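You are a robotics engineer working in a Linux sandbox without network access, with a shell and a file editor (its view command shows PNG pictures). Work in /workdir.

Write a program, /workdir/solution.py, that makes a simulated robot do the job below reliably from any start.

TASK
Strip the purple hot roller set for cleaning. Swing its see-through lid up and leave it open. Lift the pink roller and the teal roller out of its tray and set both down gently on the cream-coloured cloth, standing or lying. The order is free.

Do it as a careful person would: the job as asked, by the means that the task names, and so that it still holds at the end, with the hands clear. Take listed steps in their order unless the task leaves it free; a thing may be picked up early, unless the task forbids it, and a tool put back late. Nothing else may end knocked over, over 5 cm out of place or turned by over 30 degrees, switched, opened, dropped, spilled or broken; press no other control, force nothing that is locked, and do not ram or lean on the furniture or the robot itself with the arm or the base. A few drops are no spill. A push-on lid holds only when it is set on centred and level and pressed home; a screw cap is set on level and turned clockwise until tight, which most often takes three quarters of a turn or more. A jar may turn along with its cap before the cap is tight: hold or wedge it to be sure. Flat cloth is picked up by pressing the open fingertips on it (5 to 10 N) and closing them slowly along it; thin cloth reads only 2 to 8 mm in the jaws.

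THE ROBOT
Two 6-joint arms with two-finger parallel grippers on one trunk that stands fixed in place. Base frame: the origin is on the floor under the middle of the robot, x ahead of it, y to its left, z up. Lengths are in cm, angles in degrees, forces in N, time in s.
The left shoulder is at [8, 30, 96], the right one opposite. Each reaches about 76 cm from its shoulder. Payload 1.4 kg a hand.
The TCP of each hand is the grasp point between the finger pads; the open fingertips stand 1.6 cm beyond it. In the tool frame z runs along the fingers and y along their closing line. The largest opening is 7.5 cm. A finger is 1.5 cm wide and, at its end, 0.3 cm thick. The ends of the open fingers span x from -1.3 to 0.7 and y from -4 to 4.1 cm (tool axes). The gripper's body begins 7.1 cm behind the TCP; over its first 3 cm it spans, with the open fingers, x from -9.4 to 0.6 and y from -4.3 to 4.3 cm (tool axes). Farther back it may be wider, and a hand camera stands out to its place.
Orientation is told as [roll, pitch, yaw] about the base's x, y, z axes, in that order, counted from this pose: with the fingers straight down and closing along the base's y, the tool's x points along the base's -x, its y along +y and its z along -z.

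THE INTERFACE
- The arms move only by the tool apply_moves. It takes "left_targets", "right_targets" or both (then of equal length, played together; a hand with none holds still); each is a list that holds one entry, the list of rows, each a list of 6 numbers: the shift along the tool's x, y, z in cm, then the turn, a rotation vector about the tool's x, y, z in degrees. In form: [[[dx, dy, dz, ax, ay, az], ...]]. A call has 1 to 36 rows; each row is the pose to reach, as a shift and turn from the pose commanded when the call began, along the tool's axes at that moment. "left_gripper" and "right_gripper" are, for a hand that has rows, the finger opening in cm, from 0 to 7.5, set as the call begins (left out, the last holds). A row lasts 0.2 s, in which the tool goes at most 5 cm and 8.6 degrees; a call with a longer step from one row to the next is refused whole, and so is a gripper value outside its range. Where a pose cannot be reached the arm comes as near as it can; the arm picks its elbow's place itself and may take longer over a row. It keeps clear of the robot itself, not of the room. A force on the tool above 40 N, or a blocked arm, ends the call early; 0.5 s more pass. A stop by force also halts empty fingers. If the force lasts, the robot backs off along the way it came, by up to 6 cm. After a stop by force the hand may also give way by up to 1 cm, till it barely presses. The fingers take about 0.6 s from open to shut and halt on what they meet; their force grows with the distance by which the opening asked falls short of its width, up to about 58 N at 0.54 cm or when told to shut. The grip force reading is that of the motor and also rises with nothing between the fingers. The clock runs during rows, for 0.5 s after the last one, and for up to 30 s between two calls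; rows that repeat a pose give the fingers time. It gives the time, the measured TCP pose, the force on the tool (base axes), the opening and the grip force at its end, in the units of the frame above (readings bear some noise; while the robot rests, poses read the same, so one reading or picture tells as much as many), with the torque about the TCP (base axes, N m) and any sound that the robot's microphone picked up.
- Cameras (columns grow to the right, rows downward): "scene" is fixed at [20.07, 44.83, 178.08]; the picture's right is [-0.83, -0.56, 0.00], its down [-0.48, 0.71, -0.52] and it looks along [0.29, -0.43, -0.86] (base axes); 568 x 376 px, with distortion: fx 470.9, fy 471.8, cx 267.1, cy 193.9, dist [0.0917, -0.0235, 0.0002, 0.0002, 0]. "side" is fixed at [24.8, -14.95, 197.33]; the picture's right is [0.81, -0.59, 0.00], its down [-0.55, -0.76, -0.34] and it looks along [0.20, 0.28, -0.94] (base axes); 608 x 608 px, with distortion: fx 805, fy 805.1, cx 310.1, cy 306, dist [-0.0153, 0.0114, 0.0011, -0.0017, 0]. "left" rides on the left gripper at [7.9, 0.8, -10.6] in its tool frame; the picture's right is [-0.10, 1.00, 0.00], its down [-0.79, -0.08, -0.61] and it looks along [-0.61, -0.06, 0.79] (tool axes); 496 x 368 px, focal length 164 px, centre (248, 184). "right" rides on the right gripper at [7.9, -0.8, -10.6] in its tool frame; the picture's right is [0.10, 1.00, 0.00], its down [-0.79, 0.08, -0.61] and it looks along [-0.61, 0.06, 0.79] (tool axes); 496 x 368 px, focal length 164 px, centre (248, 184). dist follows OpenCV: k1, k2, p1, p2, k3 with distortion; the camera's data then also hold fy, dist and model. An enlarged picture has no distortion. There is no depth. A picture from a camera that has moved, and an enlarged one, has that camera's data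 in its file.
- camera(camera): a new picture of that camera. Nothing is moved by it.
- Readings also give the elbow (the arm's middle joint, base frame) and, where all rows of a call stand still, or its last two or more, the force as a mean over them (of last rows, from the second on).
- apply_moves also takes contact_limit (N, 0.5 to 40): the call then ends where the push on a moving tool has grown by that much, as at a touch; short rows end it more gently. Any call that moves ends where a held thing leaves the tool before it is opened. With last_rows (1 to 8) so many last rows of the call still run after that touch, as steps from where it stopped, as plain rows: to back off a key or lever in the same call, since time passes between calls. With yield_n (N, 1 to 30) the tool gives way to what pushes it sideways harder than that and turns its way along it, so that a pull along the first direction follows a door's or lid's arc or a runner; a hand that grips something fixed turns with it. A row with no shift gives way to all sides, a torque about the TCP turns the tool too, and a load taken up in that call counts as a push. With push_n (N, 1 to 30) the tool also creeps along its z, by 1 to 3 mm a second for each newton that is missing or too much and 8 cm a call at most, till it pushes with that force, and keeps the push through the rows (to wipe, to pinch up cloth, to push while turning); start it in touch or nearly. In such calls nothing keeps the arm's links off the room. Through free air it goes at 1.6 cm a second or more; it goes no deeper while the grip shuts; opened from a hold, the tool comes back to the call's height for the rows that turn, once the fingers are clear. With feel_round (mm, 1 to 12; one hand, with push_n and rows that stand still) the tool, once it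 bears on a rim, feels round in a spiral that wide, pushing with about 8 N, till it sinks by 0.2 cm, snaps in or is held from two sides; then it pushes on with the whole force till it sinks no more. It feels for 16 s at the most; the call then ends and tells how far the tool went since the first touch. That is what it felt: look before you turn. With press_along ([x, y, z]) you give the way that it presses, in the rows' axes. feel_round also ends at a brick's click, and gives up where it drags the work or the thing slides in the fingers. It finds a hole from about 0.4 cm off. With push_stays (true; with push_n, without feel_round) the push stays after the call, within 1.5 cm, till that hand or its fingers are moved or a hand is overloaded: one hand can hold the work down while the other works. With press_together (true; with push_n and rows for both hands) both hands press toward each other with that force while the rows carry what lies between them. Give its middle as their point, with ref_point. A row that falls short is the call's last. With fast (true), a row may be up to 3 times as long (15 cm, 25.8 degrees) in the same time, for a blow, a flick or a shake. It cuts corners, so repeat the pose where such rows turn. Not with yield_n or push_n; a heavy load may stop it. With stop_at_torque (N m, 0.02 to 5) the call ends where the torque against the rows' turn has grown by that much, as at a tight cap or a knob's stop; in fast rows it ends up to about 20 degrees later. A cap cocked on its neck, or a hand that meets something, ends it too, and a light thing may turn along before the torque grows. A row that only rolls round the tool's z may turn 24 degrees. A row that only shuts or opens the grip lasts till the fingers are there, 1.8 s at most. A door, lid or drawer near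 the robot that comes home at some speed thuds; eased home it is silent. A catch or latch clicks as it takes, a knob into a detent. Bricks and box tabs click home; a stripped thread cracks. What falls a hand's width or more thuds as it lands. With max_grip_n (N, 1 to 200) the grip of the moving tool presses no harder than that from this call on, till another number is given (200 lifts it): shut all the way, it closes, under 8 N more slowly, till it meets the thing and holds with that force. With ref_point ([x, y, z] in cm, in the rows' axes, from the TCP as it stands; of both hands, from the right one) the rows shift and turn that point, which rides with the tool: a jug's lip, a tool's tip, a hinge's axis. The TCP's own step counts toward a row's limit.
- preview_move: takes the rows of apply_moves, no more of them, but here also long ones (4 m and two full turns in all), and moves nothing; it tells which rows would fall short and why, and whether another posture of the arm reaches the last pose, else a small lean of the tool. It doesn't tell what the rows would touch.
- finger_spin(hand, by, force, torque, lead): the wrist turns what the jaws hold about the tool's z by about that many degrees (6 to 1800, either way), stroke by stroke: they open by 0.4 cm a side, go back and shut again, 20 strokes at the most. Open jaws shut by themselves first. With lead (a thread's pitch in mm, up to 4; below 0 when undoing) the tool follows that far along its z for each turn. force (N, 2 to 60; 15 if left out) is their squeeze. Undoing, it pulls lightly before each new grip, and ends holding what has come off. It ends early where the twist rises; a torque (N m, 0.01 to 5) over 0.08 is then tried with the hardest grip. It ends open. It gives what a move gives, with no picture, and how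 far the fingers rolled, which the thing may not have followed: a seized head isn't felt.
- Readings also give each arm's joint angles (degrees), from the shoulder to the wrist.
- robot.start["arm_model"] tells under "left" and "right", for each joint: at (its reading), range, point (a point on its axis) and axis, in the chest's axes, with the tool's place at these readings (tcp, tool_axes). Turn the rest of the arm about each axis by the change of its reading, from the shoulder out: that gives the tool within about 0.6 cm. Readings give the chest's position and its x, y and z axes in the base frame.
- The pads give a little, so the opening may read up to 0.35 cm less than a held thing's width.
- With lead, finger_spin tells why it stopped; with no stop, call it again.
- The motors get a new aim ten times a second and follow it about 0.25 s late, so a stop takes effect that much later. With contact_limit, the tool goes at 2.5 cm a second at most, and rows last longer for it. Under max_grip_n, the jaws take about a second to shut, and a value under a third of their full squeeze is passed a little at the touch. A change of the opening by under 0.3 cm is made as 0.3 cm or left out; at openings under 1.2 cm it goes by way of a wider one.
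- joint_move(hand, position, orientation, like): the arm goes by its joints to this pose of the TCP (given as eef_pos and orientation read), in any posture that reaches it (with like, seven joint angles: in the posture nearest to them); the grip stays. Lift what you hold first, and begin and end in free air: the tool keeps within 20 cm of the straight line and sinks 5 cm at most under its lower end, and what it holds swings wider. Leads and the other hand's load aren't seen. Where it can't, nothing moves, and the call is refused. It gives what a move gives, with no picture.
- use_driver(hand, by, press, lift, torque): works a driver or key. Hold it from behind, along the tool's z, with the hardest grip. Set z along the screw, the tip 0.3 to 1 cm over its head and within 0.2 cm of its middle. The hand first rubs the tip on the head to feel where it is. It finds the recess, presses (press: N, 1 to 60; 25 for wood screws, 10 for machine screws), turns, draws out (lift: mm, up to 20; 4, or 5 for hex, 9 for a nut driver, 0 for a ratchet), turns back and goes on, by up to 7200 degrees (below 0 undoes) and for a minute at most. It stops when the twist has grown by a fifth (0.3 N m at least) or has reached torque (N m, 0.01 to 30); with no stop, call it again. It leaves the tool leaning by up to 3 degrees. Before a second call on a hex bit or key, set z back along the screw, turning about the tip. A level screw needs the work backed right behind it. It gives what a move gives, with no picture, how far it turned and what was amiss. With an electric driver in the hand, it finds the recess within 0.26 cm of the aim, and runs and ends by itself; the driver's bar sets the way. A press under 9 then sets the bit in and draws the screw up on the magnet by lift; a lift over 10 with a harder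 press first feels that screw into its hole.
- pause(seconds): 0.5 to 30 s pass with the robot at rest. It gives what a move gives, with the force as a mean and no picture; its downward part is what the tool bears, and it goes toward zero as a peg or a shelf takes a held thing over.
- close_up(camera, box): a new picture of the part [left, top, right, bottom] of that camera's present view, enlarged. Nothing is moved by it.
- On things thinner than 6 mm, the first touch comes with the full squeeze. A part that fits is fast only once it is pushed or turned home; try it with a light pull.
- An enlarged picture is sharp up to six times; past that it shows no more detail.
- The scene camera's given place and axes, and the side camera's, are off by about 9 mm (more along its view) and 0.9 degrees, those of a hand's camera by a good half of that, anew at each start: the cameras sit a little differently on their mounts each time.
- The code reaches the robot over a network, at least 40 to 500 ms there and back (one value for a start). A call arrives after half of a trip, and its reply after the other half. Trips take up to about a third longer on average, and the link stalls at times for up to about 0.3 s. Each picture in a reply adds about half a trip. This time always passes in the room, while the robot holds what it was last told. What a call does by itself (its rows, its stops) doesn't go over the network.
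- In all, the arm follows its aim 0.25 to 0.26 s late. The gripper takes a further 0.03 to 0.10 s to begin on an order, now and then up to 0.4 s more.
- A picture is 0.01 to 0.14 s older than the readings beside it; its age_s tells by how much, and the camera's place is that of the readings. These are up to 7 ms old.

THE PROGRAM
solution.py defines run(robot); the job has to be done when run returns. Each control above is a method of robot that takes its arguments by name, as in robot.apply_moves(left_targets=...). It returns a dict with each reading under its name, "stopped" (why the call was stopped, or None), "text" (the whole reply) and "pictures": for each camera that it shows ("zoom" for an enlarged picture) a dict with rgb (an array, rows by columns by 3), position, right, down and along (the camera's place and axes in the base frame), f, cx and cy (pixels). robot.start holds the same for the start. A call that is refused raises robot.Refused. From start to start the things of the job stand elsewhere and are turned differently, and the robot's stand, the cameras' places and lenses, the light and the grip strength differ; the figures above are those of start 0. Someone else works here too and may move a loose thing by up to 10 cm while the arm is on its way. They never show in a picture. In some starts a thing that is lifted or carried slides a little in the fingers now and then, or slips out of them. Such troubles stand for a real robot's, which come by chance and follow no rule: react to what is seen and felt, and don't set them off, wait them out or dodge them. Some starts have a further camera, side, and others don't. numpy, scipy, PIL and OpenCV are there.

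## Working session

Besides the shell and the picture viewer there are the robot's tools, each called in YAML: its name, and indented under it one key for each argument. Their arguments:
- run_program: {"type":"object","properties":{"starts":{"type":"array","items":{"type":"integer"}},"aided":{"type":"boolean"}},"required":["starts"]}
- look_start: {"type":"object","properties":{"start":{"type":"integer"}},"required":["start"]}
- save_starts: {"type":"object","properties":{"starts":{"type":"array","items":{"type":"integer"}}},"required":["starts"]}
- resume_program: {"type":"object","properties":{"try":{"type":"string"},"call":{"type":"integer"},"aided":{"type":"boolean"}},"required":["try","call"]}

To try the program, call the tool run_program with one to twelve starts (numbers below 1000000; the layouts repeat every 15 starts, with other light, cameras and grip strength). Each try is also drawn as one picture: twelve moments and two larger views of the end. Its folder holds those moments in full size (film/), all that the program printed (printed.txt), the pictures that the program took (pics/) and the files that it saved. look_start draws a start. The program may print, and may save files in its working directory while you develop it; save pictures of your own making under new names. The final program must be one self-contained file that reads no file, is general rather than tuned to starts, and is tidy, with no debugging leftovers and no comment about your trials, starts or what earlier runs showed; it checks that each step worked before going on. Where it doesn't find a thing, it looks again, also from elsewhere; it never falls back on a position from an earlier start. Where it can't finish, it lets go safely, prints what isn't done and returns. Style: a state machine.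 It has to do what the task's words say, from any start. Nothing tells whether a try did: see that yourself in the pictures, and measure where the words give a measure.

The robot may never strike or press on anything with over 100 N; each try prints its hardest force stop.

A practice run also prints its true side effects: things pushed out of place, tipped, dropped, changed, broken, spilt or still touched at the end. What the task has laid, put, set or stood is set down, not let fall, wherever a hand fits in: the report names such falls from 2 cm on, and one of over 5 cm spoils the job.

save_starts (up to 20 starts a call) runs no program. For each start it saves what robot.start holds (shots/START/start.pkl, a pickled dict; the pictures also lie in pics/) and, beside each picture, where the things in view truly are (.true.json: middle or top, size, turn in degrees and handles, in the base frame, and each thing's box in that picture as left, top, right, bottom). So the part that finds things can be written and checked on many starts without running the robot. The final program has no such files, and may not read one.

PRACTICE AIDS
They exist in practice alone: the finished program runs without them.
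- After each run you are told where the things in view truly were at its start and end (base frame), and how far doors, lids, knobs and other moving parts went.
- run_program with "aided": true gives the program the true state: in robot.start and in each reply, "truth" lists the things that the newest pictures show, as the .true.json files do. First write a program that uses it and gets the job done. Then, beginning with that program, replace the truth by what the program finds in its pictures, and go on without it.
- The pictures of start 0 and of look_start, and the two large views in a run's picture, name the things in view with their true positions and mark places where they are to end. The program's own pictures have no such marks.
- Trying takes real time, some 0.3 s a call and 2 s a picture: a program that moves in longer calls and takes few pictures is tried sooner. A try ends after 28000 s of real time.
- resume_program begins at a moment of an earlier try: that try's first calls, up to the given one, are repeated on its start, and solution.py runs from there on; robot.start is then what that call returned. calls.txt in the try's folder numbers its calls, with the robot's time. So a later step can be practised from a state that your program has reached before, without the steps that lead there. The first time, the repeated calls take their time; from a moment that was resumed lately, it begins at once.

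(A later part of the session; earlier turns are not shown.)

```bash
cd /workdir && ls && wc -l src/*.py && cat src/g_job.py
```

```text
dev
pics
runs
shots
solution.py
src
start0
  110 src/a_geom.py
  115 src/b_view.py
  170 src/c_case.py
  260 src/d_arm.py
  185 src/e_things.py
  186 src/f_scene.py
  333 src/g_job.py
 1359 total
# ---------------------------------------------------------------- the job

PINCH, PINCH_IN_TOOL = np.array([-7.7, 0.0, 6.9]), np.array([-0.1, 0.0, 1.0])
LID_AIM, LID_OPEN = 90.0, 79.0
TAB_FORCE, ROLLER_FORCE = 14, 15
LIFT, HOVER = 4.0, 2.5
MOST_SETBACKS = 12


class State(enum.Enum):
    FIND_SET = enum.auto()
    OPEN_LID = enum.auto()
    SURVEY = enum.auto()
    PICK = enum.auto()
    SET_DOWN = enum.auto()
    RECOVER = enum.auto()
    GIVE_UP = enum.auto()
    DONE = enum.auto()


class Job:
    """The state machine. Each state's method returns the next state, or raises a Setback."""

    def __init__(self, robot):
        self.robot = robot
        self.arms = [Arm(robot, side) for side in ("left", "right")]
        self.scene = Scene(robot, self.arms)
        self.arm, self.plan, self.held = self.arms[0], None, None
        self.near_views, self.set_down_gently = [], set()

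    def run(self):
        steps = {State.FIND_SET: self.find_set, State.OPEN_LID: self.open_lid, State.SURVEY: self.survey,
                 State.PICK: self.pick, State.SET_DOWN: self.set_down, State.RECOVER: self.recover,
                 State.GIVE_UP: self.give_up}
        state, setbacks = State.FIND_SET, 0
        for _ in range(80):
            try:
                note('state', state.name)  #DEV
                state = steps[state]()
            except (Setback, self.robot.Refused) as setback:
                print(f"{state.name}: {setback}")
                note('setback', setback)  #DEV
                setbacks += 1
                state = State.RECOVER if setbacks <= MOST_SETBACKS else State.GIVE_UP
            if state is State.DONE:
                return
        self.give_up()

    # ---- getting about

    def go(self, arm, goal, opening=None, step=3.0):
        if goal is None:
            raise Setback(f"a place lies beyond the {arm.side} arm's reach")
        if self.scene.case is None:
            goals = [arm.pose.shifted(UP * max(0, goal.p[2] - 2 - arm.pose.p[2])), goal]
        else:
            goals = self.scene.route(arm, goal, opening, self.held if arm is self.arm else None)
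        arm.travel(goals, step, opening)

    def rest(self, *arms):
        """Bring arms up and to their own sides, where they hide nothing."""
        for arm in arms:
            place = arm.chain.shoulder + (20, 16 * arm.sign, 12) + arm.drift
            if np.linalg.norm(arm.pose.p - place) > 4:
                self.go(arm, arm.leaning(place, 20, arm.bearing(place)), 7.0)

    def use(self, arm):
        self.rest(*[other for other in self.arms if other is not arm])
        self.arm = arm
        return arm

    def face_set(self, arm):
        """Look into the tray from before the set."""
        place = self.scene.case.pose.at((-16, 4 * arm.sign, 16))
        self.go(self.use(arm), arm.leaning(place, 45, (arm.bearing(place) + self.scene.case.yaw) / 2), 7.0)
        return self.scene.register(arm, whole=True)

    def look_around(self):
        """Pictures of the counter from high up, from each hand in turn."""
        for arm, inward in itertools.product(self.arms, (0, 25)):
            place = arm.chain.shoulder + (30, -inward * arm.sign, 20)
            self.go(self.use(arm), arm.leaning(place, 40, -15 * arm.sign), 7.0)
            yield arm.look()

    # ---- the states

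    def find_set(self):
        self.rest(*self.arms)
        if not (self.scene.find_case(self.scene.fixed_views().values(), 0.5)
                or any(self.scene.find_case([view], 3) for view in self.look_around())):
            raise Setback("the roller set is not seen")
        return State.OPEN_LID

    def pinch(self, arm, angle, lean):
        case = Case(self.scene.case.pose, angle)
        return arm.leaning(case.lid.at(PINCH), lean, case.yaw, PINCH_IN_TOOL)

    def open_lid(self):
        scene = self.scene
        able = [(lean_of(end), arm) for arm in self.arms for end in [self.pinch(arm, LID_AIM, 58)] if end]
        arm = self.use(min(able, key=lambda pair: pair[0])[1] if able else self.arms[scene.case.pose.p[1] < 0])
        self.take_tab(arm)
        angles = [angle for angle in np.linspace(scene.case.angle, LID_AIM, 31)[1:] if self.pinch(arm, angle, 58)]
        if not angles:
            raise Setback("the lid's arc lies beyond reach")
        leans = np.linspace(lean_of(arm.pose), lean_of(self.pinch(arm, angles[-1], 58)), len(angles))
        arc = [self.pinch(arm, angle, lean) or self.pinch(arm, angle, 58) for angle, lean in zip(angles, leans)]
        try:
            for first in range(0, len(arc), 10):
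                arm.trim[:3] += 0.5 * (SAG * (1 - first / 20) - arm.trim[:3])
                arm.move(arc[first:first + 10], 1.0, rest=0)
                note('arc', arm, scene.case.pose.local(arm.pose.at(PINCH_IN_TOOL)) - HINGE)  #DEV
        finally:
            tab, shut = scene.case.pose.local(arm.pose.at(PINCH_IN_TOOL)) - HINGE, PINCH - HINGE
            scene.case = Case(scene.case.pose, heading((-tab[0], tab[2])) - heading((-shut[0], shut[2])))
        arm.release(7.0)
        arm.move([arm.pose.shifted(0.8 * UP - 6 * scene.case.pose.R[:, 0])], 1.5)
        self.near_views = [self.face_set(arm)]
        if scene.case.angle < LID_OPEN:
            raise Setback("the lid is not fully up")
        return State.SURVEY

    def take_tab(self, arm):
        """Close in on the lid's tab, looking at each stage, and pinch it by its ends."""
        scene = self.scene

        def before(distance):
            pinch = self.pinch(arm, scene.case.angle, 58)
            if pinch is None:
                raise Setback("the lid's tab lies beyond reach")
            away = -unit(scene.case.pose.R[:, 0] + 0.5 * scene.case.lid.R[:, 0])
            rise = 0.4 * max(distance - 3, 0) * (scene.case.angle < 45)
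            return arm.eased(pinch.shifted(distance * away + rise * UP), spare=0.3) or pinch.shifted(distance * away)

        self.go(arm, before(13), 7.0)
        scene.register(arm)
        arm.travel([before(6)], 2.0)
        scene.register(arm)
        for distance in (2.3, 0):
            arm.move([before(distance)], 0.8)
            arm.settle(before(distance), 0.3)
            scene.register(arm)
            arm.settle(before(distance))
        note('pinch', arm, before(0))  #DEV
        arm.grip(TAB_FORCE)
        if not 4.5 < arm.opening < 5.3:
            raise Setback("the tab is not between the fingers")

    def survey(self):
        """See how things stand, and choose what to do next."""
        scene = self.scene
        self.rest(*self.arms)
        fixed, near, self.near_views = scene.overview(), self.near_views, []
        if scene.case.angle < LID_OPEN:
            return State.OPEN_LID
        elsewhere = self.look_around()
        while True:
            scene.find_rollers(fixed, near)
            scene.cloth = find_cloth(fixed, scene.case) or find_cloth(fixed + near, scene.case)
            if scene.cloth and len(scene.rollers) == len(COLOURS):
                break
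            view = next(elsewhere, None)
            if view is None:
                break
            near.append(balance(view, scene.case))
        if scene.cloth is None:
            raise Setback("the cloth is not seen")
        self.set_down_gently &= {colour for colour, roller in scene.rollers.items() if scene.on_cloth(roller)}
        if len(self.set_down_gently) == len(COLOURS):
            self.rest(*self.arms)
            print("Done: the lid stands open and both rollers rest on the cloth.")
            return State.DONE
        self.plan = scene.plan_pick([r for colour, r in scene.rollers.items() if colour not in self.set_down_gently])
        if self.plan is None:
            raise Setback("no roller that is still to be moved is seen within reach")
        return State.PICK

    def sight_roller(self, arm, colour, spread):
        """Look at a roller from the hand and update its place; the other must not have moved."""
        scene = self.scene
        roller, other = scene.rollers[colour], scene.other(colour)
        in_tray = scene.case.in_tray(roller.middle)
        view = scene.register(arm) if in_tray else arm.look(roller.points())
        height, swing = 0.15 if in_tray else spread, 0.5 if roller.standing else 10
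        seen, share = refine_roller(view, roller, scene.case, [spread, spread, height, 0.5, 0.5, swing], other)
        note('sight', colour, seen.middle, seen.middle - roller.middle, share)  #DEV
        if share is not None and share < 0.55:
            raise Setback(f"the {colour} roller is not where it was")
        scene.rollers[colour] = seen
        if in_tray and other is not None and scene.case.in_tray(other.middle):
            beside, share = refine_roller(view, other, scene.case, [0.5, 0.5, 0.15, 0.5, 0.5, 0.5], seen)
            note('other', beside.middle, beside.middle - other.middle, share)  #DEV
            if share is not None and share < 0.3:
                raise Setback(f"the {other.colour} roller is not where it was")
            scene.rollers[other.colour] = beside if share and share > 0.6 else other
        return seen

    def sight_held(self, arm):
        """See how the roller lies in the fingers."""
        expected = self.held.carried(arm.pose)
        view = arm.look(expected.points())
        seen, share = refine_roller(view, expected, self.scene.case, [0.4, 0.4, 0.8, 8, 8, 8])
        note('held', arm, self.held.middle, self.held.axis, '->', arm.pose.local(seen.middle), seen.axis @ arm.pose.R, share)  #DEV
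        if share and share > 0.6:
            self.held = seen.carried(arm.pose.inverse())

    def pick(self):
        scene = self.scene
        arm, planned, planned_grasp, opening = self.plan
        roller = planned

        def before(distance):
            swing = 0 if planned.standing else heading(roller.axis) - heading(planned.axis)
            grasp = planned_grasp.nudged(np.r_[roller.middle - planned.middle, swing * UP])
            return grasp.shifted(-distance * grasp.R[:, 2])

        if not arm.registered:
            self.face_set(arm)
        self.go(self.use(arm), arm.eased(before(9), spare=0.3), 7.0)
        roller = self.sight_roller(arm, roller.colour, 0.8)
        arm.move([before(4.5)], 1.2, opening=opening)
        arm.settle(before(4.5), 0.4)
        roller = self.sight_roller(arm, roller.colour, 0.5)
        if scene.clearance([before(2), before(0)], opening, skip=roller.colour).min() < -0.3:
            raise Setback("the way to the roller is not free")
        arm.settle(before(4.5), 0.3, 2)
        arm.move([before(0)], 0.8)
        arm.settle(before(0), 0.3)
        roller = self.sight_roller(arm, roller.colour, 0.4)
        arm.settle(before(0), 0.4, 2)
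        note('grasp', arm, before(0))  #DEV
        arm.grip(ROLLER_FORCE)
        self.held = roller.carried(arm.pose.inverse())
        self.held.middle[1] = 0
        self.check_hold()
        arm.travel([arm.pose.shifted(LIFT * UP)], 1.0)
        self.check_hold()
        return State.SET_DOWN

    def check_hold(self):
        width = ROLLER_LENGTH if abs(self.held.axis[1]) > 0.7 else 2 * ROLLER_RADIUS
        if abs(self.arm.opening - width) > 0.6:
            raise Setback(f"the {self.held.colour} roller is not in the fingers")

    def set_down(self):
        scene, arm = self.scene, self.arm
        opening = min(arm.opening + 3, WIDE_OPEN)
        self.sight_held(arm)
        for _ in range(3):
            plan = scene.plan_set_down(arm, self.held, opening)
            if plan is None:
                raise Setback("no free place on the cloth is within reach")
            note('spot', plan[0], plan[1])  #DEV
            planned_for, hover = self.held, plan[1].shifted(HOVER * UP)
            self.go(arm, arm.eased(hover, spare=0.3), step=2.0)
            self.check_hold()
            self.sight_held(arm)
            cloth = find_cloth(list(scene.fixed_views().values()), scene.case)
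            if cloth and np.linalg.norm(cloth.p - scene.cloth.p) > 3:
                scene.cloth = cloth
            elif np.linalg.norm(planned_for.axis - self.held.axis) < 0.1:
                break
        self.lower(arm, hover)
        colour = self.held.colour
        self.let_go(arm, opening)
        self.set_down_gently.add(colour)
        return State.SURVEY

    def lower(self, arm, pose):
        """Lower the held roller in small steps until the arm no longer follows, then take the push off."""
        height = (self.held.carried(pose).points()[:, 2]).min() - self.scene.floor
        arm.settle(pose, 0.6, 1)
        levels = [arm.pose.p[2]]
        for drop in np.arange(0.5, height + 4.0, 0.5):
            arm.move([pose.shifted(-drop * UP)], 0.5, rest=0)
            levels.append(arm.pose.p[2])
            note('lower', arm)  #DEV
            if len(levels) > 3 and levels[-3] - levels[-1] < 0.35 and levels[0] - levels[-1] > height - 2.0:
                arm.trim[2] = 0
                arm.move([Pose(np.r_[pose.p[:2], levels[-1]], pose.R)], 0.5)
                return self.check_hold()
        raise Setback("the roller meets nothing to rest on")

    def let_go(self, arm, opening):
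        self.scene.rollers[self.held.colour], self.held = self.held.carried(arm.pose), None
        arm.release(arm.opening + 0.6)
        arm.release(opening)
        arm.move([arm.backed(7).shifted(UP)], 1.2)
        self.near_views = [balance(arm.look(), self.scene.case)]

    def recover(self):
        """Keep a roller that is still held; else free the hand and start again from a fresh look."""
        scene, arm = self.scene, self.arm
        if self.held is not None:
            try:
                self.check_hold()
                arm.travel([arm.pose.shifted(2 * UP)], 1.0)
                return State.SET_DOWN
            except Setback:
                scene.rollers.pop(self.held.colour, None)
                self.held = None
        if scene.case is None:
            return State.FIND_SET
        if scene.clearance([arm.pose], arm.opening)[0] < 3 or arm.opening < 4:
            arm.release(min(max(arm.opening + 1, 4.5), 7.0))
            arm.travel([arm.backed(6).shifted(UP)], 1.2)
        self.rest(*self.arms)
        scene.overview()
        self.near_views = [self.face_set(arm)]
        return State.SURVEY

    def give_up(self):
        """Put down what is held, clear the hands and tell what is left."""
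        for step in (self.put_down_here, lambda: self.rest(*self.arms)):
            try:
                step()
            except (Setback, self.robot.Refused) as setback:
                print(f"GIVE_UP: {setback}")
        left = [f"the {colour} roller is not set down on the cloth" for colour in COLOURS
                if colour not in self.set_down_gently]
        if self.scene.case is None or self.scene.case.angle < LID_OPEN:
            left.insert(0, "the lid is not open")
        print("Not done:", "; ".join(left) or "the result could not be checked")
        return State.DONE

    def put_down_here(self):
        if self.held is not None:
            self.lower(self.arm, self.arm.pose)
            self.let_go(self.arm, min(self.arm.opening + 2, WIDE_OPEN))


def run(robot):
    Job(robot).run()
```

```bash
cd /workdir && cat src/d_arm.py src/f_scene.py
```

```text
# ---------------------------------------------------------------- the arms

# Sections of a finger in tool axes: z, x of its slanted edge, thickness. Its other edge is straight.
FINGER = np.array([(1.8, -0.7, 0.08), (0.8, -1.6, 0.3), (-0.4, -2.47, 0.5), (-1.4, -3.1, 0.73),
                   (-2.3, -3.7, 1.13), (-3.2, -4.3, 1.5), (-4.3, -6.0, 1.97), (-5.4, -9.4, 2.4)])
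FINGER_EDGE = 0.6
PALM = ((-9.6, -6.6, -9.5), (0.9, 6.6, -5.6))
WIDE_OPEN = 7.5
SAG = np.array([0.0, 0.0, 0.5])


def finger_sections(opening, side, play=0.0):
    """Corners of each section of one finger: inner and outer at the straight edge, then at the slanted one."""
    z, slant, thickness = FINGER.T
    inner, outer = side * (opening / 2 + 0.07 - play), side * (opening / 2 + 0.07 + play + thickness)
    corners = [(FINGER_EDGE + play, inner), (FINGER_EDGE + play, outer), (slant - play, inner), (slant - play, outer)]
    return np.stack([np.column_stack(np.broadcast_arrays(x, y, z + play)) for x, y in corners], 1)


def finger_edges(opening):
    """Samples along the fingers' outline as their own camera sees it."""
    rows = []
    for side in (-1, 1):
        corners = finger_sections(opening, side)[:-1]
        for line, outward in ((np.vstack([corners[0, 0], corners[:, 2]]), -side), (corners[:, 1], side)):
            rows += [np.r_[a + t * (b - a), unit(b - a), 0, outward, 0, 0, outward, 0, 0]
                     for a, b in zip(line, line[1:]) for t in (0.15, 0.5, 0.85)]
    return np.array(rows)


def hand_solids(opening):
    pieces = [box_points(*PALM)]
    for side in (-1, 1):
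        corners = finger_sections(opening, side, 0.15)
        pieces += [corners[i:i + 2].reshape(-1, 3) for i in range(len(corners) - 1)]
    return pieces


def hand_spheres(opening):
    """Centres and radii of spheres that cover the outside of fingers, palm, wrist and camera."""
    fingers = np.vstack([finger_sections(opening, side) for side in (-1, 1)])
    fingers = np.concatenate([fingers, (fingers[:, :2] + fingers[:, 2:]) / 2], 1).reshape(-1, 3)
    palm = np.array(list(itertools.product((-9.0, -4.0, 0.2), np.linspace(-5.5, 5.5, 7), (-6.4, -9.0))))
    wrist = [(-4.4, 0, z) for z in (-11, -14, -17, -20)]
    stalk = [(x, 0, -12.4) for x in (1, 3.5, 6)]
    camera = [(8.9, y, -12.2) for y in (-0.8, 0.8)]
    parts = ((fingers, 0.1), (palm, 0.6), (wrist, 3.0), (stalk, 1.0), (camera, 1.9))
    return np.vstack([p for p, _ in parts]), np.concatenate([[r] * len(p) for p, r in parts])


def fit_mount(view, mount, opening):
    """Where the hand camera truly sits on the tool, from the fingers in its picture; None if unclear."""
    view.pose, edges = mount, finger_edges(opening)
    points, normals, _ = edge_outline(edges, Pose(), mount.p)
    out = 2 * unit(view.project(points + 0.05 * normals) - view.project(points))
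    across = np.arange(-1.2, 1.21, 0.1)
    shifts = np.array(list(itertools.product(across, across, np.arange(-2.4, 2.41, 0.3)))) @ mount.R.T
    uv = view.project(points - shifts[:, None])
    outside, inside = view.sample(view.light, uv + out, 50), view.sample(view.light, uv - out, 50)
    shift = shifts[np.argmax(np.clip((outside - inside) / (outside + inside + 10), -0.2, 0.25).sum(1))]

    def tool(x):
        return Pose(-shift).nudged(x, mount.p + shift)

    x, met, _ = fit_edges(view, -np.sqrt(view.light), lambda x: edge_outline(edges, tool(x), mount.p),
                          [0.5, 0.5, 0.5, 0.3, 0.3, 0.3], (4, 3, 3), 1.0)
    return tool(x).inverse() @ mount if met.mean() > 0.6 else None


class Chain:
    """An arm's joints, to tell which poses it reaches."""

    def __init__(self, start, side):
        model = start["arm_model"][side]
        chest = Pose(start["chest position"], np.array(start["chest axes"]).T)
        self.real = real = np.linalg.norm(model["axis"], axis=1) > 0.5
        self.home, self.limits = np.array(model["at"])[real], np.array(model["range"])[real]
        self.points, self.axes = chest.at(model["point"])[real], unit(model["axis"])[real] @ chest.R.T
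        self.tool = chest @ Pose(model["tcp"], np.array(model["tool_axes"]).T)
        self.shoulder, self.solved = self.points[0], self.home

    def forward(self, angles):
        link, points, axes = Pose(), [], []
        for point, axis, angle in zip(self.points, self.axes, angles - self.home):
            points.append(link.at(point))
            axes.append(link.R @ axis)
            swing = turn(axis * angle)
            link = link @ Pose(point - swing @ point, swing)
        return link @ self.tool, np.array(points), np.array(axes)

    def reaches(self, goal):
        for angles in (self.solved, self.home):
            before = np.inf
            for _ in range(30):
                tool, points, axes = self.forward(angles)
                error = np.r_[goal.p - tool.p, 20 * cv2.Rodrigues(goal.R @ tool.R.T)[0].ravel()]
                size = np.linalg.norm(error)
                if size < 0.1:
                    self.solved = angles
                    return True
                if abs(size - before) < 0.01:
                    break
                slope, before = np.vstack([np.cross(axes, tool.p - points).T, 20 * axes.T]), size
                step = np.degrees(np.linalg.solve(slope.T @ slope + 3 * np.eye(len(angles)), slope.T @ error))
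                step *= min(1.0, 25 / np.abs(step).max())
                angles = np.clip(angles + step, self.limits[:, 0] + 2, self.limits[:, 1] - 2)
        return False


class Setback(Exception):
    """A step did not work."""


class Arm:
    """One arm, moved in the frame of the scene.

    drift and bend turn its readings into the true tool pose, as last seen through its camera;
    trim is how far its command has to lie from the pose that it is to rest at.
    """

    def __init__(self, robot, side):
        self.robot, self.side, self.reading = robot, side, robot.start
        self.sign = 1 if side == "left" else -1
        self.chain = Chain(robot.start, side)
        self.drift, self.bend, self.trim, self.aim = np.zeros(3), np.eye(3), np.r_[SAG, 0, 0, 0], self.read
        self.whole = View(robot.start["pictures"][side])
        self.given_mount, self.mounts = self.read.inverse() @ self.whole.pose, []
        self.registered = False

    @property
    def read(self):
        return Pose(self.reading[self.side + "_eef_pos"], tool_axes(*self.reading[self.side + "_orientation"]))

    @property
    def pose(self):
        return Pose(self.read.p + self.drift, self.read.R @ self.bend)

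    @property
    def opening(self):
        return self.reading[self.side + "_width"]

    @property
    def mount(self):
        if not self.mounts:
            return self.given_mount
        places = np.array([mount.p for mount in self.mounts])
        return self.mounts[np.argmin(np.linalg.norm(places - places[:, None], axis=2).sum(1))]

    def as_read(self, pose):
        return Pose(pose.p - self.drift, pose.R @ self.bend.T)

    def correct(self, true_pose):
        self.drift, self.bend, self.registered = true_pose.p - self.read.p, self.read.R.T @ true_pose.R, True

    def backed(self, distance):
        return self.pose.shifted(-distance * self.pose.R[:, 2])

    def bearing(self, point):
        return heading(point - self.chain.shoulder)

    def reaches(self, pose, spare=1.0):
        goal = self.as_read(pose)
        return self.chain.reaches(goal.shifted(SAG + spare * unit(goal.p - self.chain.shoulder + 20 * UP)))

    def eased(self, pose, tool_point=(0, 0, 0), spare=1.0):
        """The pose, leant forward about tool_point as far as the arm needs to reach it; None if it cannot."""
        while pose.R[2, 2] < 0:
            if self.reaches(pose, spare):
                return pose
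            pose = pose.nudged(np.r_[0, 0, 0, -2 * pose.R[:, 1]], tool_point)
        return None

    def leaning(self, point, lean, yaw, tool_point=(0, 0, 0), spare=1.0):
        axes = tool_axes(0, -lean, yaw)
        return self.eased(Pose(point - axes @ np.asarray(tool_point, float), axes), tool_point, spare)

    def solids(self):
        """Convex pieces that cover the arm and its hand."""
        angles = np.array(self.reading[self.side + "_joint angles"])[self.chain.real]
        joints = np.vstack([self.chain.forward(angles)[1], self.read.at([(-4.4, 0, -8), (8.9, 0, -12.2)])])
        ball = box_points((-5, -5, -5), (5, 5, 5), 5.0)
        return ([np.vstack([a + ball, b + ball]) for a, b in zip(joints, joints[1:])]
                + [self.read.at(box_points((-10, -7, -9), (2, 7, 3)))])

    def send(self, aims, **options):
        for first in range(0, len(aims), 36):
            part = aims[first:first + 36]
            rows = [np.r_[self.aim.local(aim.p), rotvec(self.aim.R.T @ aim.R)].tolist() for aim in part]
            self.reading = self.robot.apply_moves(**{self.side + "_targets": [rows]}, **options)
            self.aim = part[-1]
            note('move', self, len(part), options)  #DEV
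            if self.reading["stopped"] or "out of reach" in self.reading["text"]:
                self.trim = np.r_[SAG, 0, 0, 0]
                self.aim = self.read.nudged(self.trim)
                raise Setback(f"the {self.side} arm stopped: {self.reading['stopped'] or 'out of reach'}")

    def move(self, goals, step=3.0, rest=1, opening=None):
        """Go through poses in straight lines, at step cm a row."""
        aims = [self.aim]
        for goal in goals:
            last, aim = aims[-1], self.as_read(goal).nudged(self.trim)
            count = max(np.linalg.norm(aim.p - last.p) / step,
                        np.linalg.norm(rotvec(last.R.T @ aim.R)) / min(7.0, 3 * step), 1)
            aims += [last.toward(aim, share) for share in np.linspace(0, 1, int(np.ceil(count)) + 1)[1:]]
        self.send(aims[1:] + aims[-1:] * rest, **({} if opening is None else {self.side + "_gripper": opening}))

    def path(self, goals, spacing=2.5):
        """Poses along straight lines through the goals, on which the hand leans as its reach demands."""
        poses = []
        for last, goal in zip([self.pose] + goals, goals):
            shares = np.linspace(0, 1, int(np.linalg.norm(goal.p - last.p) / spacing) + 2)[1:]
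            poses += [self.eased(pose, spare=0.3) or pose for pose in (last.toward(goal, share) for share in shares)]
        return poses

    def travel(self, goals, step=3.0, opening=None):
        self.trim = np.r_[SAG, 0, 0, 0]
        self.move(self.path(goals), step, opening=opening)

    def error(self, goal):
        return np.r_[goal.p - self.pose.p, rotvec(goal.R @ self.pose.R.T)]

    def settle(self, goal, tolerance=0.25, tries=4):
        """Trim the command until the soft arm rests at the goal."""
        for _ in range(tries):
            error = self.error(goal)
            if np.abs(error[:3]).max() < tolerance and np.abs(error[3:]).max() < 2.0:
                break
            self.trim = np.clip(self.trim + 0.9 * error, -np.repeat([2.5, 5], 3), np.repeat([2.5, 5], 3))
            self.move([goal], 1.0)
        return np.linalg.norm(self.error(goal)[:3])

    def grip(self, force):
        self.send([self.aim] * 10, **{self.side + "_gripper": 0.0}, max_grip_n=force)

    def release(self, opening):
        self.send([self.aim] * 4, **{self.side + "_gripper": opening})

    def frame(self, points):
        """The box of the hand camera's picture that shows these points and the fingers."""
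        self.whole.pose = self.pose @ self.mount
        fingers = [self.pose.at(finger_sections(self.opening, side)[:5].reshape(-1, 3)) for side in (-1, 1)]
        uv, size = self.whole.project(np.vstack([points] + fingers)), np.array(self.whole.shape[::-1])
        lo, hi = np.maximum(uv.min(0) - 20, 0), np.minimum(uv.max(0) + 20, size)
        extent = size * np.clip(((hi - lo) / size).max(), 0.5, 1.0)
        corner = np.clip((lo + hi - extent) / 2, 0, size - extent)
        return [int(v) for v in np.r_[corner, corner + extent]]

    def look(self, points=None):
        """A picture from the hand, enlarged to the given points."""
        if points is None:
            view = View(self.robot.camera(camera=self.side)["pictures"][self.side])
        else:
            view = View(self.robot.close_up(camera=self.side, box=self.frame(points))["pictures"]["zoom"])
        if len(self.mounts) < 3 and self.opening > 5.5:
            self.mounts += filter(None, [fit_mount(view, self.given_mount, self.opening)])
        view.pose = self.pose @ self.mount
        view.hidden = view.silhouette([self.pose.at(solid) for solid in hand_solids(self.opening)]) > 0
        return view


# ---------------------------------------------------------------- the scene, and plans within it

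COLOURS = ("teal", "pink")


class Scene:
    """What is known of the counter. All places are told relative to the set as it was found."""

    def __init__(self, robot, arms):
        self.robot, self.arms = robot, arms
        self.case, self.cloth, self.rollers = None, None, {}
        self.corrections = {name: Pose() for name in ("scene", "side") if name in robot.start["pictures"]}

    @property
    def floor(self):
        return self.case.pose.p[2] + 0.2

    def other(self, colour):
        return next((roller for name, roller in self.rollers.items() if name != colour), None)

    def on_cloth(self, roller):
        return np.abs(self.cloth.local(roller.middle)[:2]).max() < CLOTH_SIDE / 2 - 3

    def fixed_views(self):
        views = {}
        for name, correction in self.corrections.items():
            views[name] = view = View(self.robot.camera(camera=name)["pictures"][name])
            view.hidden = view.silhouette([solid for arm in self.arms for solid in arm.solids()]) > 0
            view.pose = correction @ view.pose
        return views

    def find_case(self, views, tilt):
        found = [match_case(view, first_guesses(view), [20, 20, 30, tilt, tilt, 30, 0.3], 0.65) for view in views]
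        best = max(filter(None, found), key=lambda case: case.quality, default=None)
        if best:
            self.case = Case(Pose(best.pose.p, turn(best.yaw * UP)), 0)
        return best is not None

    def overview(self):
        """Pictures of the fixed cameras, aligned on the set, whose place and lid angle they update."""
        views = self.fixed_views()
        guesses = [Case(self.case.pose, angle) for angle in {self.case.angle, 0, 45, 90}]
        found = {name: match_case(view, guesses, [6, 6, 0.5, 0.5, 0.5, 10, 10], 0.6) for name, view in views.items()}
        found = {name: case for name, case in found.items() if case}
        if found:
            best, pose = max(found.values(), key=lambda case: case.quality), self.case.pose
            if np.linalg.norm(best.pose.p - pose.p) > 4.5 or abs(best.yaw - self.case.yaw) > 5:
                pose = Pose(np.r_[best.pose.p[:2], pose.p[2]], turn(best.yaw * UP))
                for arm in self.arms:
                    arm.registered = False
            self.case = Case(pose, best.angle if best.quality > 0.75 else self.case.angle)
        for name, case in found.items():
            change = self.case.pose @ case.pose.inverse()
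            self.corrections[name], views[name].pose = change @ self.corrections[name], change @ views[name].pose
        return [balance(view, self.case) for view in views.values()]

    def register(self, arm, whole=False):
        """Look at the set from the hand and learn where the hand truly is; returns the picture."""
        view = arm.look(None if whole else np.vstack(self.case.solids()))
        shift, twist, jump = (1.2, 2, 2.5) if arm.registered else (4, 4, 7)
        seen = match_case(view, [self.case], [shift] * 3 + [twist] * 3 + [0.3 if self.case.angle < 3 else 8])
        if seen is None or np.linalg.norm(seen.pose.p - self.case.pose.p) > jump:
            arm.registered = False
            raise Setback("the hand does not see the set where it was")
        arm.correct(self.case.pose @ seen.pose.inverse() @ arm.pose)
        self.case, view.pose = Case(self.case.pose, seen.angle), arm.pose @ arm.mount
        note('register', arm, self.case)  #DEV
        return balance(view, self.case)

    def find_rollers(self, fixed, near):
        """Find the rollers in all pictures together, or else in those of one kind."""
        self.rollers = {}
        for colour in COLOURS:
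            value, roller = find_roller(colour, fixed + near, self.case, self.other(colour))
            for views in [fixed] + [[view] for view in near] if value < 0.5 and fixed and near else []:
                value, roller = max((value, roller), find_roller(colour, views, self.case, self.other(colour)),
                                    key=lambda pair: pair[0])
            if value > 0.4:
                self.rollers[colour] = roller

    def clearance(self, poses, opening, held=None, skip=None):
        """For each tool pose, the least gap between the hand, with what it holds, and the things."""
        centres, radii = hand_spheres(opening)
        if held is not None:
            centres, radii = np.vstack([centres, held.points()]), np.r_[radii, np.zeros(len(held.points()))]
        points = np.array([pose.at(centres) for pose in poses])
        gaps = [self.case.distance(points), points[..., 2] - self.floor]
        gaps += [roller.distance(points) for colour, roller in self.rollers.items() if colour != skip]
        return (np.min(gaps, 0) - radii).min(1)

    def route(self, arm, goal, opening=None, held=None):
        """Goals that lead to this one round and over the things, as directly as is safe."""
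        start, skip = arm.pose, held.colour if held else None
        opening = max(arm.opening, opening or 0)
        back = -start.R[:, 2] * [1, 1, 0]
        wanted = min(2.0, self.clearance([start, goal], opening, held, skip).min() - 0.1)
        options = []
        for rise, retreat, over in itertools.product((0, 4, 8), (0, 5, 10), (False, True)):
            via = start.shifted(retreat * back + UP * (rise + over * max(0, goal.p[2] - start.p[2])))
            goals = [via] * bool(rise or retreat or over) + [goal.shifted(UP * (via.p[2] - goal.p[2]))] * over + [goal]
            gap = self.clearance(arm.path(goals, 1.5), opening, held, skip).min()
            options.append((gap, goals))
            if gap >= wanted:
                break
        gap, goals = max(options, key=lambda option: option[0])
        note('route', len(options), float(gap), float(wanted))  #DEV
        if gap < min(wanted, 0.0) - 0.3:
            raise Setback("no free way for the hand")
        return goals

    def plan_set_down(self, arm, held, opening):
        """The best score and tool pose to rest a held roller (in tool axes) on the cloth; None if there is none."""
        steps = np.linspace(-8, 8, 7)
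        spots = self.cloth.at(list(itertools.product(steps, steps, [0.2])))
        worth = -0.12 * np.maximum(np.abs(self.cloth.local(spots)[:, :2]).max(1) - 4, 0)
        other = self.other(held.colour)
        if other is not None:
            worth -= 0.3 * np.maximum(8 - np.linalg.norm((spots - other.middle)[:, :2], axis=1), 0)

        def badness(lean):
            axes = tool_axes(0, -lean, 0)
            slope = np.degrees(np.arcsin(min(1.0, abs(axes[2] @ held.axis))))
            centres, radii = hand_spheres(opening)
            gap = (centres[-2:] @ axes[2] - radii[-2:]).min() - (held.points() @ axes[2]).min()
            return 0.05 * min(90 - slope, slope) + max(1.5 - gap, 0) ** 2 / 2

        options = []
        for lean in sorted(range(0, 76, 3), key=badness)[:4]:
            cost = badness(lean)
            for (spot, value), swing in itertools.product(zip(spots, worth), (0, -25, 25)):
                axes = tool_axes(0, -lean, arm.bearing(spot) + swing)
                foot = np.r_[axes[:2] @ held.middle, (held.points() @ axes[2]).min()]
                options.append((value - cost - 0.004 * abs(swing), Pose(spot - foot, axes)))
        best = None
        for value, pose in sorted(options, key=lambda option: -option[0]):
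            if best and value <= best[0]:
                break
            raised = [pose.shifted(3 * UP), pose.shifted(UP * 3 - 5 * pose.R[:, 2])]
            value -= 0.5 * max(2.5 - self.clearance(raised, opening, skip=held.colour).min(), 0)
            if (not best or value > best[0]) and arm.reaches(pose.shifted(UP)):
                best = (value, pose)
        return best if best and best[0] > -3 else None

    def grasps(self, arm, roller):
        """Ways to take a roller: the tool pose, and the width that the fingers will meet."""
        bearing = arm.bearing(roller.middle)
        if roller.standing:
            ways = [(bearing + swing, 3.1) for swing in range(-48, 49, 8)]
            point, leans = roller.middle + 1.5 * UP, range(36, 72, 4)
        else:
            ways = [(heading(roller.axis) + 90 * k, 6.0 if k % 2 else 3.1) for k in range(4)]
            point, leans = roller.middle + 0.9 * UP, range(0, 72, 6)
        return [(Pose(point, tool_axes(0, -lean, yaw)), width) for (yaw, width), lean in itertools.product(ways, leans)]

    def plan_pick(self, rollers):
        """The best arm, roller, grasp and opening from which the cloth can be reached too."""
        options = []
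        for arm, roller in itertools.product(self.arms, rollers):
            for (pose, width), play in itertools.product(self.grasps(arm, roller), (1.2, 0.7)):
                opening = min(width + 2 * play, WIDE_OPEN)
                approach = [pose.shifted(-back * pose.R[:, 2]) for back in (0, 2, 4, 6)]
                gap = self.clearance(approach, opening, skip=roller.colour).min()
                off_line = 1 - unit(pose.R[:2, 2] - pose.R[:2, 0]) @ unit((pose.p - arm.chain.shoulder)[:2])
                value = 2 * min(gap, 0.9) + 0.6 * play - off_line - 0.01 * abs(lean_of(pose) - 52)
                if gap > -0.1:
                    options.append((value, arm, roller, pose, opening))
        best, set_downs = None, {}
        for value, arm, roller, pose, opening in sorted(options, key=lambda option: -option[0]):
            if best and value <= best[0]:
                break
            if not arm.reaches(pose, 1.5) or not arm.eased(pose.shifted(LIFT * UP), spare=0.3):
                continue
            held = roller.carried(pose.inverse())
            key = (arm.side, roller.colour, *np.round(np.abs(held.axis), 2))
            if key not in set_downs:
                set_downs[key] = self.plan_set_down(arm, held, opening)
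            if set_downs[key] and (not best or value + set_downs[key][0] > best[0]):
                best = (value + set_downs[key][0], arm, roller, pose, opening)
        note('plan', *(best or ()))  #DEV
        return best and best[1:]


def lean_of(pose):
    return np.degrees(np.arccos(np.clip(-pose.R[2, 2], -1, 1)))
```

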